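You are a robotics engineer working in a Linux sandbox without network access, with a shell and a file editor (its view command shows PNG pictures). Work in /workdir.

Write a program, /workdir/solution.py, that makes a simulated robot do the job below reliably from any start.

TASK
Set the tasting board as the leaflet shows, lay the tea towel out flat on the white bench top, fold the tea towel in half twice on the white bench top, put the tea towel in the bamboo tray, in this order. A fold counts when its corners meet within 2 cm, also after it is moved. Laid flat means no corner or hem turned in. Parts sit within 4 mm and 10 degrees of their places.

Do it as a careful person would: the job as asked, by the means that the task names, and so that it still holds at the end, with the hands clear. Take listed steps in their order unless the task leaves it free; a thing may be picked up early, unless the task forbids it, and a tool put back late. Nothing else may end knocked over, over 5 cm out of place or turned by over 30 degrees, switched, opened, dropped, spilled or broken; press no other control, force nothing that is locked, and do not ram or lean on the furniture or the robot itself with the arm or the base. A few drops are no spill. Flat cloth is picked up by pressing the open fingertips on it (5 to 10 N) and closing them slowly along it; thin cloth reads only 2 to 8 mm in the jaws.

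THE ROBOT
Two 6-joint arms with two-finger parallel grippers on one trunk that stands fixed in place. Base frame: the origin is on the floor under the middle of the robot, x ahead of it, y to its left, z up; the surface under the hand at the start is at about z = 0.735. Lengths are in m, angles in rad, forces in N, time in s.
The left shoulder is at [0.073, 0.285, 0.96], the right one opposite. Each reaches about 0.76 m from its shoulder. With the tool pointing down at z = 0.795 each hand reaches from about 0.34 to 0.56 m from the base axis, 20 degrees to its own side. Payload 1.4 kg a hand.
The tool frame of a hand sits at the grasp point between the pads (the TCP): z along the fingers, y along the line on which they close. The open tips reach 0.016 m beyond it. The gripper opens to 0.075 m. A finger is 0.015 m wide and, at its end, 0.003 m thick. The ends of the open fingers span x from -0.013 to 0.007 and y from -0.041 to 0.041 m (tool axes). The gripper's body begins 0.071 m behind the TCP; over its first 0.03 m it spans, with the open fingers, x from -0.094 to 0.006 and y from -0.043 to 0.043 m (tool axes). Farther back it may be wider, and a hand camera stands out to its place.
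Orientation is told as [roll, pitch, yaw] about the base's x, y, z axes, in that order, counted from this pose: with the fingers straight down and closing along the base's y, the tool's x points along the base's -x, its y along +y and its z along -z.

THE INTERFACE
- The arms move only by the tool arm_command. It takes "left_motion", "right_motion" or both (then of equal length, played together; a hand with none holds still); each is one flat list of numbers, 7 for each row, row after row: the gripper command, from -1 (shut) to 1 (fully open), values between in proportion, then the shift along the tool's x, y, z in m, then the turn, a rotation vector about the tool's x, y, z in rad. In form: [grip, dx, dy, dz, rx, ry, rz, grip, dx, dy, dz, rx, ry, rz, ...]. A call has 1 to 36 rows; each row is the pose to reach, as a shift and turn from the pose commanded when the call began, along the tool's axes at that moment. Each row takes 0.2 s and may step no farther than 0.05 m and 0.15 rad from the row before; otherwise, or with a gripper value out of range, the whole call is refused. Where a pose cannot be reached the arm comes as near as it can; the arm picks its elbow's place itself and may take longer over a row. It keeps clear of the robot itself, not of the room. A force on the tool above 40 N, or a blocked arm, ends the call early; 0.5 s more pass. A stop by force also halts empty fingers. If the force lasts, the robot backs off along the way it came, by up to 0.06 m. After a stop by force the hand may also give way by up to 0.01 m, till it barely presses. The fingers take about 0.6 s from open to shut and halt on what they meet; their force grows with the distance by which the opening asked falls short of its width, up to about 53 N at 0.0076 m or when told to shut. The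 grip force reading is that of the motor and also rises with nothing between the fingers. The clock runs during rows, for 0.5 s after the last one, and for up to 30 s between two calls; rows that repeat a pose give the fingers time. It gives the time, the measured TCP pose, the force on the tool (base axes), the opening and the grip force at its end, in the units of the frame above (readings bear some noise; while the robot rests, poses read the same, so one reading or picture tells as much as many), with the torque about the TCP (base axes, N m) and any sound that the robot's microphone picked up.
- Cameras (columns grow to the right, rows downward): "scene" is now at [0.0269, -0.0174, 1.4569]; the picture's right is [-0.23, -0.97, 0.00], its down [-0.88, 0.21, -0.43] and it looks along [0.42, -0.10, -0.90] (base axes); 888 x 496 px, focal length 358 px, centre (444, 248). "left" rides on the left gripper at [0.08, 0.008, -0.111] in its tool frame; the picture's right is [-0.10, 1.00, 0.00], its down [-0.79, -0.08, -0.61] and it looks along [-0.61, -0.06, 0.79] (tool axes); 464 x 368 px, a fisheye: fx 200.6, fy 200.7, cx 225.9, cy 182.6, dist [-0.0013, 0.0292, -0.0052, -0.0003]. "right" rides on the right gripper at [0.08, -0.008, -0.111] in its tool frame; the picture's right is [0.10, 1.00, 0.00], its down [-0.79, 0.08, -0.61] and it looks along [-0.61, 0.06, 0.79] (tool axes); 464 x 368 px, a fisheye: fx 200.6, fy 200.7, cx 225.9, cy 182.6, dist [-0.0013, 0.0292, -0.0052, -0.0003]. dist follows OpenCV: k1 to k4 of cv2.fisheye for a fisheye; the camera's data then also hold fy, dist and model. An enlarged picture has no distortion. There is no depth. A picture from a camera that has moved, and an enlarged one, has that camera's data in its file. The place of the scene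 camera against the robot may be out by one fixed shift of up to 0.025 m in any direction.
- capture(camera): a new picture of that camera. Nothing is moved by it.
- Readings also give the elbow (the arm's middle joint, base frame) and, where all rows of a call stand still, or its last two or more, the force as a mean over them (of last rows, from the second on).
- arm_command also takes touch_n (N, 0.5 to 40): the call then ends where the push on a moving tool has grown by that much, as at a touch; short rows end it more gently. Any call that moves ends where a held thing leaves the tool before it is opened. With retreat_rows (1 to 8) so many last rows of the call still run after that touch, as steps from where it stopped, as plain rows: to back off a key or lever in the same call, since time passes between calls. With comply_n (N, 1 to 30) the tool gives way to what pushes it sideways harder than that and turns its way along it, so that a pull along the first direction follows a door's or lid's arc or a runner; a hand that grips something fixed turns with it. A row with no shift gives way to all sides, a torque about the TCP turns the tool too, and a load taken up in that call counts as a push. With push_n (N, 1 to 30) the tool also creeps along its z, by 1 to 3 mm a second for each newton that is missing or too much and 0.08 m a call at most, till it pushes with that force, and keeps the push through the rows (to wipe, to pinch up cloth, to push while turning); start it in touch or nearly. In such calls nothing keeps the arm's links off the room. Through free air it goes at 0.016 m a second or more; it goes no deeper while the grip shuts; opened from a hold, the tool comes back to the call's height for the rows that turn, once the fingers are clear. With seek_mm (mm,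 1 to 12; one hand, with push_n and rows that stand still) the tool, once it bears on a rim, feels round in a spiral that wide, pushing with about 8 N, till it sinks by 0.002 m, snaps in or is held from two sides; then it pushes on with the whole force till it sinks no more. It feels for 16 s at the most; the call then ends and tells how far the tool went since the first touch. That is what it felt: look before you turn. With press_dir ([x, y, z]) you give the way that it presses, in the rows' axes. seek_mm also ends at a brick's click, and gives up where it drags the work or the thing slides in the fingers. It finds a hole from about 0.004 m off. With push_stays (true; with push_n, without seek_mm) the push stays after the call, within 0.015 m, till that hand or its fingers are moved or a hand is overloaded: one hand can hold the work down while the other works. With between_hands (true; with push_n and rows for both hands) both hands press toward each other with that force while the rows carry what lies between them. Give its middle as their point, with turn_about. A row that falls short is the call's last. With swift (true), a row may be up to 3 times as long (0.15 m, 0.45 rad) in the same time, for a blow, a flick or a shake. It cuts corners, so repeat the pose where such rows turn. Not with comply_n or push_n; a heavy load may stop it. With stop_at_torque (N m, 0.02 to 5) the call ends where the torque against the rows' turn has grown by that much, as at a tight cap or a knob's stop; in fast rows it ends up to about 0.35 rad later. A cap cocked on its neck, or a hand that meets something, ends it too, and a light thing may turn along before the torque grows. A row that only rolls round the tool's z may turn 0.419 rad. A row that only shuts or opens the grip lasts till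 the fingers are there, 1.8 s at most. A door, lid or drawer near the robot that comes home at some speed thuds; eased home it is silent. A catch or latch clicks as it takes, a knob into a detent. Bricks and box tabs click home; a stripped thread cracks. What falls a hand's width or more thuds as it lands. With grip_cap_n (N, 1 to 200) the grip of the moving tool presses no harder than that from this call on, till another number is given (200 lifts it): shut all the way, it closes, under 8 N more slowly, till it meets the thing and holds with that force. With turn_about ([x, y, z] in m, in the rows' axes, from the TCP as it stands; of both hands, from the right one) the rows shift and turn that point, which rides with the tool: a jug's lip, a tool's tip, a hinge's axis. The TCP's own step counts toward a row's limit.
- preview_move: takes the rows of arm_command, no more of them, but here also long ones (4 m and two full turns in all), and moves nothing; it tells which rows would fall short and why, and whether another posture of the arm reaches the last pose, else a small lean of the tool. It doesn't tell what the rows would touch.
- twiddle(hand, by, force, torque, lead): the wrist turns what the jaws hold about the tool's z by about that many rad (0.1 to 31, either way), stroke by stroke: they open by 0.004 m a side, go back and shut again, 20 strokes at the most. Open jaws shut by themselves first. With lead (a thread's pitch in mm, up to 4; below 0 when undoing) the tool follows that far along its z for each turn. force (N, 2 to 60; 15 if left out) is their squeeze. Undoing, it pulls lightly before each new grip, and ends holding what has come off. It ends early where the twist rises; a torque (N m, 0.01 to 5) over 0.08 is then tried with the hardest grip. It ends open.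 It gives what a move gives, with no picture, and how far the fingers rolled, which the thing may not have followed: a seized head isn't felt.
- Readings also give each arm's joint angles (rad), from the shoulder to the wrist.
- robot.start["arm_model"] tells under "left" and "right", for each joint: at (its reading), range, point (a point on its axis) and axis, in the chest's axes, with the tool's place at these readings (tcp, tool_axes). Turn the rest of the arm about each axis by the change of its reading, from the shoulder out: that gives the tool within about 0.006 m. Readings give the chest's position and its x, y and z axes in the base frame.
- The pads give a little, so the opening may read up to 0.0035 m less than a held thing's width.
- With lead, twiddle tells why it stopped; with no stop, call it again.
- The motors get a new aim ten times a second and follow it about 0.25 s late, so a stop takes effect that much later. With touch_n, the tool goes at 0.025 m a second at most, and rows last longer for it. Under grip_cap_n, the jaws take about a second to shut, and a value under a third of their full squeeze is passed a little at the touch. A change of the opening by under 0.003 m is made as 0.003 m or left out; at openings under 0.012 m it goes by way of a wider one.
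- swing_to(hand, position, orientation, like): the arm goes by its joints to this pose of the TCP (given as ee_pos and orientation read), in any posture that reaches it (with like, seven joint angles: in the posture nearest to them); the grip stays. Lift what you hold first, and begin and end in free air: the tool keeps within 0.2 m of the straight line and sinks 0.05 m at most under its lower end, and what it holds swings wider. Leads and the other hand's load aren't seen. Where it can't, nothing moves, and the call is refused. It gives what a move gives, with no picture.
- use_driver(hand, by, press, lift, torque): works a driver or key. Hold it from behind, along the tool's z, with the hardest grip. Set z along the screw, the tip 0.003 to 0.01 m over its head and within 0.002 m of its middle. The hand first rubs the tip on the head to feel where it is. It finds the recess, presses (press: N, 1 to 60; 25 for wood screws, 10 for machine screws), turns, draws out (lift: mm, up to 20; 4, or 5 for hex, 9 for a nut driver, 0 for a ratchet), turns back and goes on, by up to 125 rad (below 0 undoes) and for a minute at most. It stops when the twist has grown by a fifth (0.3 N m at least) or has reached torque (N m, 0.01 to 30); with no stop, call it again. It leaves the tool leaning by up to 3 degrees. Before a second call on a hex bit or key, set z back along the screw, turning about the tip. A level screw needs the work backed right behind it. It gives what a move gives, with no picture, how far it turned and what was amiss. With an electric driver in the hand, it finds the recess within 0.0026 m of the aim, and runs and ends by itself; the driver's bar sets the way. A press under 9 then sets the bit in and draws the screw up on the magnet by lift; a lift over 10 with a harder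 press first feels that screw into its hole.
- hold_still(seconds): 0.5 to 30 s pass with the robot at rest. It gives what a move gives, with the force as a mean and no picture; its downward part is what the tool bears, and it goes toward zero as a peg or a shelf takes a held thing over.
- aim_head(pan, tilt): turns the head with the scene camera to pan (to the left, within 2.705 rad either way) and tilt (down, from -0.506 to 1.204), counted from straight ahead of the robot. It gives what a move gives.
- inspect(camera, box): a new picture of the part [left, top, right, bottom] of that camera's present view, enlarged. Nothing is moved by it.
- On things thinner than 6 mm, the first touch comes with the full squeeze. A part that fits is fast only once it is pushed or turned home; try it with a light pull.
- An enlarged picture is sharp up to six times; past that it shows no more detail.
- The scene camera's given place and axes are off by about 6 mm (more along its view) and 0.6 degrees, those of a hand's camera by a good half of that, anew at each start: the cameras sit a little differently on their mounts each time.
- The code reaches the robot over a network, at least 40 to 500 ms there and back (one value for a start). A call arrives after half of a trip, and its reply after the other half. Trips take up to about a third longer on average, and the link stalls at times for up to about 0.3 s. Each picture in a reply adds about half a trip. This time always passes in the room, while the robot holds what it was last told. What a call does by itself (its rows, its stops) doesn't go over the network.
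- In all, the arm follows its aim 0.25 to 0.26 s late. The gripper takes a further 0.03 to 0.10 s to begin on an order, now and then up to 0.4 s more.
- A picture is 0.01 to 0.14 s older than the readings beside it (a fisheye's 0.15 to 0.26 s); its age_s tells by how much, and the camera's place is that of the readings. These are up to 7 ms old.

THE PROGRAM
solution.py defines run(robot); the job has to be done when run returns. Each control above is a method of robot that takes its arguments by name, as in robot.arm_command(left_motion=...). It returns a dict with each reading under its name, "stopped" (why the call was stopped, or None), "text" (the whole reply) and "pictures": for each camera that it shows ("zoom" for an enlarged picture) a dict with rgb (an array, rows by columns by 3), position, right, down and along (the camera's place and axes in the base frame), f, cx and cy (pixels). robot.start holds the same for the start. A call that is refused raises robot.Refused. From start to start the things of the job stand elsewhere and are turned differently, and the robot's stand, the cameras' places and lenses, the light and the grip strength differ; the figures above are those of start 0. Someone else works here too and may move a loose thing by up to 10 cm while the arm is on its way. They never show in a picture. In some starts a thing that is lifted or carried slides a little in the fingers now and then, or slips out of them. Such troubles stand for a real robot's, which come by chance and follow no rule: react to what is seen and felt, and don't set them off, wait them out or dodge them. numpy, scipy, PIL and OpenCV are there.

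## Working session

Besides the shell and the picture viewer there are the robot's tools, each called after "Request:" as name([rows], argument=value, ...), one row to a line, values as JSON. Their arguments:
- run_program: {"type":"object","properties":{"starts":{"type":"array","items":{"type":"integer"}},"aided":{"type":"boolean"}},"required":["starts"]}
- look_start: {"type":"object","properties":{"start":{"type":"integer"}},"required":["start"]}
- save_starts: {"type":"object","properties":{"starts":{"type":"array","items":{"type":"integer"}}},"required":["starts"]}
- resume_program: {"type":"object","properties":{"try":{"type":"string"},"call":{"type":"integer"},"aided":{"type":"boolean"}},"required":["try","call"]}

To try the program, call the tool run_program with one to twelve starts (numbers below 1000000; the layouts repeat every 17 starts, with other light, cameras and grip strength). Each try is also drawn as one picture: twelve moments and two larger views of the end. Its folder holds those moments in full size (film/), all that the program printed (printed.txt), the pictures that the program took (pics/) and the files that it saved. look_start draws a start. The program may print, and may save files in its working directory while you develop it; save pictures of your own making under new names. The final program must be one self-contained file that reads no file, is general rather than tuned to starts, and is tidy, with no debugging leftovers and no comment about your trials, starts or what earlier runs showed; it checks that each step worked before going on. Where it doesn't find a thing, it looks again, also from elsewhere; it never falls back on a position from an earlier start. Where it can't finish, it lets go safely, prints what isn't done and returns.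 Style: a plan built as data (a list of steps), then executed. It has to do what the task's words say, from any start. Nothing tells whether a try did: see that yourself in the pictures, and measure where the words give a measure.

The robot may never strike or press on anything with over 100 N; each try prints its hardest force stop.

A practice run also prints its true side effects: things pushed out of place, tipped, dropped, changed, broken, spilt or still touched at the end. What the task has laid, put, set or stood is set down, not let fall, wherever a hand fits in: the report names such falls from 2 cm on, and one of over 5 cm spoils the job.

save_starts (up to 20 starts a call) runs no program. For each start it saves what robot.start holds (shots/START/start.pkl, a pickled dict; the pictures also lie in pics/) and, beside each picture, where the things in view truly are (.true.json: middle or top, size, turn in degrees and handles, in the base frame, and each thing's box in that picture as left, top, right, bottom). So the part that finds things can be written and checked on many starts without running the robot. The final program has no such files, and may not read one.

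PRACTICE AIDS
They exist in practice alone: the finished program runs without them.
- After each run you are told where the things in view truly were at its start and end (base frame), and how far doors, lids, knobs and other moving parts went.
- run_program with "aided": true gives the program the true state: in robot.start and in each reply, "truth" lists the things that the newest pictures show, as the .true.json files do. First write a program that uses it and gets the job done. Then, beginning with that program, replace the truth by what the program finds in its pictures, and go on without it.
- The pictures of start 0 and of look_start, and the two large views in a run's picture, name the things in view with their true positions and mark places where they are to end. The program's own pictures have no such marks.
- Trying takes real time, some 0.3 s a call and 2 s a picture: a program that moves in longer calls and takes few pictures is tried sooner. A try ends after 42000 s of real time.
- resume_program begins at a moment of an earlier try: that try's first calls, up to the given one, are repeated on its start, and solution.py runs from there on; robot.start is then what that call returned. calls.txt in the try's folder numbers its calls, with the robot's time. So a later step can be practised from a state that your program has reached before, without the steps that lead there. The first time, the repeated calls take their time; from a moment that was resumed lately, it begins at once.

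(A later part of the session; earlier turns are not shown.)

```bash
cd /workdir; wc -l src/*.py; cat dev/variants.py; cat dev/x2.py
```

```text
   113 src/a_base.py
   295 src/b_arm.py
   267 src/c_view.py
   106 src/d_space.py
   117 src/d_things.py
   182 src/e_find.py
   222 src/f_world.py
   285 src/g_tea.py
   166 src/h_cloth.py
   288 src/i_hands.py
   244 src/j_towel.py
   215 src/k_folds.py
    76 src/z_plan.py
  2576 total
VARIANTS={204:dict(),205:dict(f2=dict(opening=0.062)),206:dict(hover=0.002),207:dict(f2=dict(opening=0.062),under=0.055),
208:dict(hover=0.006),210:dict(f2=dict(opening=0.062),hover=0.002),211:dict(under=0.055),213:dict(f2=dict(opening=0.062),hover=0.006),
214:dict(hover=0.002,under=0.055),216:dict(),217:dict(f2=dict(opening=0.062)),220:dict()}
V['limit']=8000; V['neat']=0.03
import os
START=int(os.getcwd().rsplit('start',1)[1].split('_')[0]) if 'start' in os.getcwd() else 0
RUN=int(os.path.basename(os.getcwd())[:3]) if 'start' in os.getcwd() else 0
V=dict(neat=0.025,insets=(0.012,0.02),under=0.045,hover=0.004,over=0.048,folds=[],f1={},f2={},tea=True,skip=0,stop=99,limit=7000,redo=1)
VARIANTS={}
exec(open('/workdir/dev/variants.py').read())
V.update(VARIANTS.get(START,{})); V.update(VARIANTS.get(('run',RUN),{}))
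class TimeUp(Exception): pass
_look=look_at_towel
def look_at_towel(job,layers=1):
    c=_look(job,layers)
    if 'start' in os.getcwd() and _time.time()-_S['t0']>V['limit']: raise TimeUp
    return c
def report(name,ok):
    t=_towel()
    if t:
        C=np.array(t['own_corners']); d=(np.sort(norm(C[:,None]-C)[np.triu_indices(4,1)])*1000).round().astype(int)
        txt=f"{name[:9]} {'' if ok else 'FAILED'} {t.get('lies_open')} {d[:2] if d[-1]>200 else d[-3:]} t={_time.time()-_S['t0']:.0f}"
        print(txt) if name in('spread','fold_once','fold_again','check_tray') else dbg('PRINT',txt)
def main(robot):
    job=Job(robot); dbg('V',START,V); number=0; redo=V['redo']; names=[s.name for s in PLAN]
    while number<len(PLAN) and number<=V['stop']:
        step=PLAN[number]
        if step.action is place_part and not V['tea'] or 0<number<V['skip']: number+=1; continue
        dbg('STEP',step.name)
        if V['skip'] and number:
            job.place=choose_place(job); job.folds=[np.array(f,float) for f in V['folds']]; V['skip']=0
            for hand in SIDES: tune(job,hand)
        try: ok=carry_out(job,step)
        except TimeUp: print('time up in',step.name); break
        if number>5: report(step.action.__name__,ok)
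        if ok or step.action is place_part: number+=1
        elif step.redo and redo: redo-=1; number=names.index(step.redo)
        else: break
```

```bash
cd /workdir; cat src/a_base.py src/b_arm.py
```

```text
"""Sets the tasting board, then spreads, folds and puts away the tea towel."""
import contextlib
import itertools
import math
import re
from collections import namedtuple

import cv2
import numpy as np
from scipy import ndimage
from scipy.optimize import minimize
from scipy.spatial.transform import Rotation

# ---------------------------------------------------------------- geometry

UP = np.array([0.0, 0.0, 1.0])
TOOL_DOWN = np.diag([-1.0, 1.0, -1.0])
BENCH_Z = 0.735


class Trouble(Exception):
    """A step can't go on as it is."""


class Undone(Trouble):
    """What the steps before should have left is not there."""


class Pose(namedtuple("Pose", "p R")):
    """A place and axes; a @ b chains two poses, a(points) maps points."""

    def __matmul__(self, other):
        return Pose(self.p + self.R @ other.p, self.R @ other.R)

    def __call__(self, points):
        return np.asarray(points, float) @ self.R.T + self.p

    def inverse(self):
        return Pose(-self.R.T @ self.p, self.R.T)

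    def shifted(self, by):
        return Pose(self.p + by, self.R)

    def at_height(self, z):
        return Pose(at(self.p, z), self.R)

    def toward(self, other, share):
        return Pose(self.p + share * (other.p - self.p), self.R @ rot(share * rotvec(self.R.T @ other.R)))

    @property
    def yaw(self):
        return bearing(self.R[:, 0])


def norm(v):
    return np.linalg.norm(v, axis=-1)


def unit(v):
    v = np.asarray(v, float)
    return v / np.maximum(norm(v), 1e-12)[..., None]


def at(xy, z):
    return np.array([xy[0], xy[1], z], float)


def lifted(xy, z):
    xy = np.asarray(xy, float)[..., :2]
    return np.concatenate([xy, np.broadcast_to(z, xy.shape[:-1])[..., None]], -1)


def rot(v):
    return cv2.Rodrigues(np.asarray(v, float))[0]


def rotvec(R):
    return Rotation.from_matrix(R).as_rotvec()


def turn_between(a, b):
    """The smallest rotation that takes direction a to direction b."""
    axis = np.cross(a, b)
    return rot(unit(axis) * math.atan2(norm(axis), a @ b))


def wrap(angle):
    return (angle + np.pi) % (2 * np.pi) - np.pi


def heading(angle):
    return np.stack([np.cos(angle), np.sin(angle)], -1)


def bearing(v):
    return math.atan2(v[1], v[0])


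def across(v):
    return np.array([-v[1], v[0]])


def upright(p, yaw=0.0):
    return Pose(np.asarray(p, float), rot(UP * yaw))


def tool_axes(yaw, lean=0.0, roll=0.0):
    """Fingers down, then leaning forward toward the heading yaw."""
    return rot(UP * yaw) @ rot([0, -lean, 0]) @ rot([roll, 0, 0]) @ TOOL_DOWN


def floats(values):
    return [float(v) for v in values]
# ---------------------------------------------------------------- the arms

SIDES = {"left": 1.0, "right": -1.0}
OTHER = {"left": "right", "right": "left"}
JOINT_LOW = np.array([-2.583, -1.536, 0.035, -1.536, 0.035, -2.059])
JOINT_HIGH = np.array([3.019, 2.059, 3.054, 1.536, 3.107, 2.059])
JOINT_STIFFNESS = np.array([80.0, 80.0, 80.0, 10.0, 10.0, 10.0])
JOINT_DRAG = np.array([0.004, 0.013, 0.011, 0.007, 0.006, 0.006])  # how far friction holds a joint back
UPPER_ARM, FOREARM, FOREARM_BEND = 0.264, math.hypot(0.06, 0.245), math.atan2(0.06, 0.245)
FULL_OPENING, TIP = 0.075, 0.016
FALLS_SHORT = re.compile(r"(left|right) hand out of reach.*?row (\d+).*?short by ([\d.]+) m")
# Balls (x, y, z, radius) in the tool's axes that the robot keeps off its own body.
HULL = np.array([[0.083, 0, -0.135, 0.019], [-0.011, 0.039, -0.045, 0.03], [-0.011, -0.039, -0.045, 0.03],
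                 [-0.07, 0.017, -0.079, 0.05], [-0.07, -0.017, -0.079, 0.05], [-0.044, 0, -0.168, 0.059]])


def shoulder(hand):
    return np.array([0.06, 0.3 * SIDES[hand], 0.96])


def joints_for(hand, pose):
    """The elbow-up joint angles for a pose of the tool; out of reach, those of the stretched arm."""
    side, x, z = SIDES[hand], pose.R[:, 0], pose.R[:, 2]
    wrist = pose.p - 0.1664 * z - 0.044 * x - shoulder(hand)
    swing = bearing(wrist)
    c, s = math.cos(swing), math.sin(swing)
    pitch = math.atan2(z[0] * c + z[1] * s, z[2]) % (2 * math.pi)
    out = wrist[0] * c + wrist[1] * s - 0.074 * math.sin(pitch) - 0.02
    up = wrist[2] - 0.074 * math.cos(pitch)
    cosine = (out * out + up * up - UPPER_ARM ** 2 - FOREARM ** 2) / (2 * UPPER_ARM * FOREARM)
    bend = math.acos(min(max(cosine, -1), 1))
    lift = math.atan2(out, up) - math.atan2(FOREARM * math.sin(bend), UPPER_ARM + FOREARM * math.cos(bend))
    elbow = bend + FOREARM_BEND
    axis = np.array([c * math.cos(pitch), s * math.cos(pitch), -math.sin(pitch)])
    return np.array([-side * swing, lift, elbow, wrap(pitch - lift - elbow),
                     math.acos(min(max(side * (z[0] * s - z[1] * c), -1), 1)),
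                     side * math.atan2(axis @ pose.R[:, 1], axis @ x)])


def slack(hand, pose):
    """How easily an arm takes a pose: 0 at the end of its reach or of a joint's range, 1 and more with ease."""
    q = joints_for(hand, pose)
    spare = (UPPER_ARM + FOREARM) * (1 - math.cos((q[2] - FOREARM_BEND) / 2))
    return min((q - JOINT_LOW).min() / 0.2, (JOINT_HIGH - q).min() / 0.2, (spare - 0.004) / 0.03)


def body_gap(hand, pose):
    """How far a hand is from where the robot would stop it short of its base or the arm's mount."""
    points = pose(HULL[:, :3])
    outside = np.abs(points - [0, 0, 0.5]) - [0.16, 0.43, 0.372]
    base = norm(np.maximum(outside, 0)) + np.minimum(outside.max(-1), 0)
    mount = np.hypot(norm((points - shoulder(hand))[:, :2]), np.maximum(points[:, 2] - 1.0, 0)) - 0.059
    return (np.minimum(base, mount) - HULL[:, 3]).min()


def arm_at(hand, q):
    """The tool's pose, the joints' places and the joints' axes at these angles."""
    s = SIDES[hand]
    points = np.array([[0.06, 0.3 * s, 0.92], [0.08, 0.3 * s, 0.96], [0.08, 0.3 * s, 1.224], [0.02, 0.3 * s, 1.469],
                       [0.02, 0.3 * s, 1.543], [0.02, 0.3 * s, 1.543], [0.064, 0.1336 * s, 1.543]])
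    axes = np.array([[0, 0, -s], [0, 1, 0], [0, 1, 0], [0, 1, 0], [-s, 0, 0], [0, 1, 0]])
    R = np.array([[1, 0, 0], [0, 0, -s], [0, s, 0]])
    for j in range(6):
        turn = rot(axes[j] * q[j])
        points[j + 1:] = (points[j + 1:] - points[j]) @ turn.T + points[j]
        axes[j + 1:] = axes[j + 1:] @ turn.T
        R = turn @ R
    return Pose(points[6], R), points[:6], axes


def wrist_axes(hand, pose):
    """The directions about which the wrist's three joints turn the tool."""
    z = pose.R[:, 2]
    pitch = at(across(heading(bearing(pose([-0.044, 0, -0.1664]) - shoulder(hand)))), 0)
    return np.array([pitch, unit(np.cross(pitch, z)), z])


def wind_up(hand, q, force):
    """The joints' extra lead that makes the tool press with this force."""
    tool, points, axes = arm_at(hand, q)
    return np.cross(axes, tool.p - points) @ force / JOINT_STIFFNESS


def rows_between(a, b, pace, turn):
    return max(1, math.ceil(norm(b.p - a.p) / pace), math.ceil(norm(rotvec(a.R.T @ b.R)) / turn))


class Stopped(Trouble):
    """The robot ended a move early."""


class Rig:
    """The robot, with moves that make up for the friction in its soft joints and for its readings' errors.

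    Poses are as the scene camera has the room; readings and aims are as the robot has them."""

    def __init__(self, robot):
        self.robot = robot
        self.state = dict(robot.start)
        self.aim = {hand: self.reading(hand) for hand in SIDES}
        self.opening = {hand: self.width(hand) for hand in SIDES}
        self.drag = {hand: np.zeros(6) for hand in SIDES}
        self.offset = {hand: np.zeros(3) for hand in SIDES}
        self.twist = {hand: np.zeros(3) for hand in SIDES}
        self.friction = {hand: JOINT_DRAG for hand in SIDES}
        self.unsure = set()  # the hands whose aims the robot may have changed
        self.camera_shift = {camera: np.zeros(3) for camera in ("scene", *SIDES)}

    def call(self, tool, **arguments):
        try:
            reply = getattr(self.robot, tool)(**arguments)
        except self.robot.Refused as refusal:
            raise Trouble(f"{tool} was refused: {refusal}") from None
        self.state.update(reply)
        return reply

    def reading(self, hand):
        turn = Rotation.from_euler("xyz", self.state[hand + "_orientation"]).as_matrix()
        return Pose(np.array(self.state[hand + "_ee_pos"], float), turn @ TOOL_DOWN)

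    def wrist_error(self, hand, reading):
        return rot(self.twist[hand] @ wrist_axes(hand, reading))

    def pose(self, hand):
        reading = self.reading(hand)
        return Pose(reading.p + self.offset[hand], self.wrist_error(hand, reading) @ reading.R)

    def as_read(self, hand, pose):
        reading = pose
        for _ in range(2):
            reading = Pose(pose.p - self.offset[hand], self.wrist_error(hand, reading).T @ pose.R)
        return reading

    def slack(self, hand, pose):
        pose = self.as_read(hand, pose)
        return min(slack(hand, pose), (body_gap(hand, pose) - 0.012) / 0.015)

    def can_go(self, routes):
        """Whether the robot would take the hands through these poses together."""
        legs, motions = max(map(len, routes.values())), {}
        for hand, way in routes.items():
            poses = [way[min(leg, len(way) - 1)] for leg in np.unique(np.linspace(0, legs - 1, 36).round().astype(int))]
            steps = [self.aim[hand].inverse() @ self.as_read(hand, pose) for pose in poses]
            motions[hand + "_motion"] = floats(v for step in steps for v in (0.0, *step.p, *rotvec(step.R)))
        try:
            text = self.robot.preview_move(**motions)["text"]
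            dbg("PREVIEW", text[:300] if "fall short" in text else "ok")
            return "fall short" not in text
        except self.robot.Refused:
            return True

    def width(self, hand):
        return self.state[hand + "_gripper_width"]

    def elbow_up(self, hand):
        """Whether the arm stands in the posture that the moves here reckon with."""
        angles = np.delete(self.state[hand + "_joint angles"], 2)
        return np.abs(angles - joints_for(hand, self.reading(hand))).max() < 0.15

    def lead(self, hand):
        return joints_for(hand, self.aim[hand]) - joints_for(hand, self.reading(hand))

    def view(self, camera, picture, white=None):
        view = View(picture, white, self.camera_shift[camera])
        if camera in SIDES:
            view.pose = self.pose(camera) @ self.reading(camera).inverse() @ view.pose
        return view

    def look(self, camera):
        if camera in SIDES:
            self.call("hold_still", seconds=0.5)
        return self.view(camera, self.call("capture", camera=camera)["pictures"][camera])

    def zoom(self, camera, view, points):
        reply = self.call("inspect", camera=camera, box=view.box_round(points))
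        return self.view(camera, reply["pictures"]["zoom"], view.white)

    def shift_camera(self, camera, views, by):
        """Corrects a camera's given place, for these views and from now on."""
        self.camera_shift[camera] = self.camera_shift[camera] + views[0].pose.R.T @ by
        for view in views:
            view.pose = view.pose.shifted(by)

    def register(self, hand, views, seen, known):
        """Corrects a hand's pose and its camera's views so that a thing seen by it is where it is known to be."""
        change = known @ seen.inverse()
        tool, reading = change @ self.pose(hand), self.reading(hand)
        self.offset[hand] = tool.p - reading.p
        self.twist[hand] = np.linalg.solve(wrist_axes(hand, reading).T, rotvec(tool.R @ reading.R.T))
        for view in views:
            view.pose = change @ view.pose

    def swing(self, hand, pose):
        pose = self.as_read(hand, pose)
        angles = Rotation.from_matrix(pose.R @ TOOL_DOWN).as_euler("xyz")
        like = np.insert(joints_for(hand, pose), 2, 0.0)
        reply = self.call("swing_to", hand=hand, position=floats(pose.p), orientation=floats(angles), like=floats(like))
        self.aim[hand] = self.reading(hand) if reply["stopped"] else pose
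        self.drag[hand] = np.clip(self.lead(hand), -JOINT_DRAG, JOINT_DRAG)
        if reply["stopped"]:
            raise Stopped(reply["stopped"])
        self.unsure.discard(hand)

    def play(self, rows, **options):
        """Sends rows of (aim, opening) to one hand or both; goes on past a row that the robot misses by a little."""
        while any(rows.values()):
            motions = {}
            for hand in rows:
                steps = [(self.aim[hand].inverse() @ aim, opening) for aim, opening in rows[hand][:36]]
                motions[hand + "_motion"] = floats(
                    v for step, opening in steps
                    for v in (np.clip(2 * opening / FULL_OPENING - 1, -1, 1), *step.p, *rotvec(step.R)))
            reply = self.call("arm_command", **motions, **options)
            short = {hand: (int(row), float(by)) for hand, row, by in FALLS_SHORT.findall(reply["text"])}
            count = min([len(steps)] + [row for row, _ in short.values()])
            failure = reply["stopped"] or next((f"the {hand} hand's way is out of reach" for hand in short
                                                if short[hand][1] > 0.012), None)
            for hand in rows:
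                before = rows[hand][count - 2][0] if count > 1 else self.aim[hand]
                aim, self.opening[hand] = rows[hand][count - 1]
                if hand in short:
                    aim = aim.toward(before, min(short[hand][1] / max(norm(aim.p - before.p), 1e-4), 1.0))
                self.aim[hand] = self.reading(hand) if failure else aim
            if failure or short:
                self.unsure.update(rows)
            if failure:
                raise Stopped(failure)
            rows = self.spaced({hand: each[count:] for hand, each in rows.items()}, options.get("swift", False))

    def move(self, routes, opening=None, pace=0.03, turn=0.11, press=0.0, then_press=0.0):
        """Takes hands from where they are through poses; they may press down all the way, or at its end.

        The pace, in m a row, may be given for each leg."""
        legs = range(max(map(len, routes.values())))
        paces = np.broadcast_to(pace, len(legs))
        routes = {hand: [self.reading(hand)] + [self.as_read(hand, way[min(leg, len(way) - 1)]) for leg in legs]
                  for hand, way in routes.items()}
        counts = [max(rows_between(*way[leg:leg + 2], paces[leg], turn) for way in routes.values()) for leg in legs]
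        rows = {}
        for hand, way in routes.items():
            poses = [way[leg].toward(way[leg + 1], (k + 1) / counts[leg]) for leg in legs for k in range(counts[leg])]
            q, drag, aims = joints_for(hand, way[0]), self.drag[hand], []
            for pose in poses:
                last, q = q, joints_for(hand, pose)
                drag = np.clip(drag + 8 * (q - last), -JOINT_DRAG, JOINT_DRAG)
                aims.append(self.ahead(hand, pose, drag + wind_up(hand, q, -press * UP) if press else drag))
            if then_press:
                aims.append(self.ahead(hand, poses[-1], drag + wind_up(hand, q, -then_press * UP)))
            self.drag[hand] = drag
            goal = self.opening[hand] if opening is None else opening
            rows[hand] = list(zip(aims, np.linspace(self.opening[hand], goal, len(aims) + 1)[1:]))
        swift = bool(paces.max() > 0.05)
        self.play(self.spaced(rows, swift), **({"swift": True} if swift else {}))

    @staticmethod
    def ahead(hand, pose, lead):
        """The aim that lies ahead of a pose by these joint angles."""
        q = joints_for(hand, pose)
        return arm_at(hand, q + lead)[0] @ (arm_at(hand, q)[0].inverse() @ pose)

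    def spaced(self, rows, swift=False):
        """The rows, with more put in where a step would be too long."""
        result, last = {hand: [] for hand in rows}, {hand: self.aim[hand] for hand in rows}
        longest = np.array([0.049, 0.148]) * (3 if swift else 1)
        for row in zip(*rows.values()):
            count = max(rows_between(last[hand], aim, *longest) for hand, (aim, _) in zip(rows, row))
            for hand, (aim, opening) in zip(rows, row):
                result[hand] += [(last[hand].toward(aim, (k + 1) / count), opening) for k in range(count)]
                last[hand] = aim
        return result

    def settle(self, hand, pose, sink=False, press=0.0):
        """Backs a hand off and brings it down onto a pose close by; with sink, it only goes on down, and may press.

        Each joint turns the same way every time, so that its friction and play repeat."""
        pose = self.as_read(hand, pose)
        rise = joints_for(hand, pose.shifted(0.007 * UP)) - joints_for(hand, pose)
        way = np.where(rise < -1e-5, -1.0, 1.0)
        lead, back = -way * self.friction[hand], rise + 0.006 * way
        if sink:
            aims = [self.ahead(hand, self.reading(hand).toward(pose, share), lead) for share in (0.25, 0.5, 0.75, 1)]
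            if press:
                aims.append(self.ahead(hand, pose, lead + wind_up(hand, joints_for(hand, pose), -press * UP)))
        else:
            leads = [back + 1.5 * way * JOINT_DRAG] * 2 + [lead + share * back for share in (1, 0.6, 0.3, 0)]
            aims = [self.ahead(hand, pose, each) for each in leads]
        self.play(self.spaced({hand: [(aim, self.opening[hand]) for aim in aims]}))
        self.drag[hand] = -way * JOINT_DRAG
        if not sink:
            felt = np.clip(-way * self.lead(hand), -0.03, 0.045)
            self.friction[hand] = 0.35 * self.friction[hand] + 0.65 * felt

    def grip(self, hands, opening, rows=1, **options):
        self.play({hand: [(self.aim[hand], w) for w in np.linspace(self.opening[hand], opening, rows + 1)[1:]]
                   for hand in hands}, **options)
```

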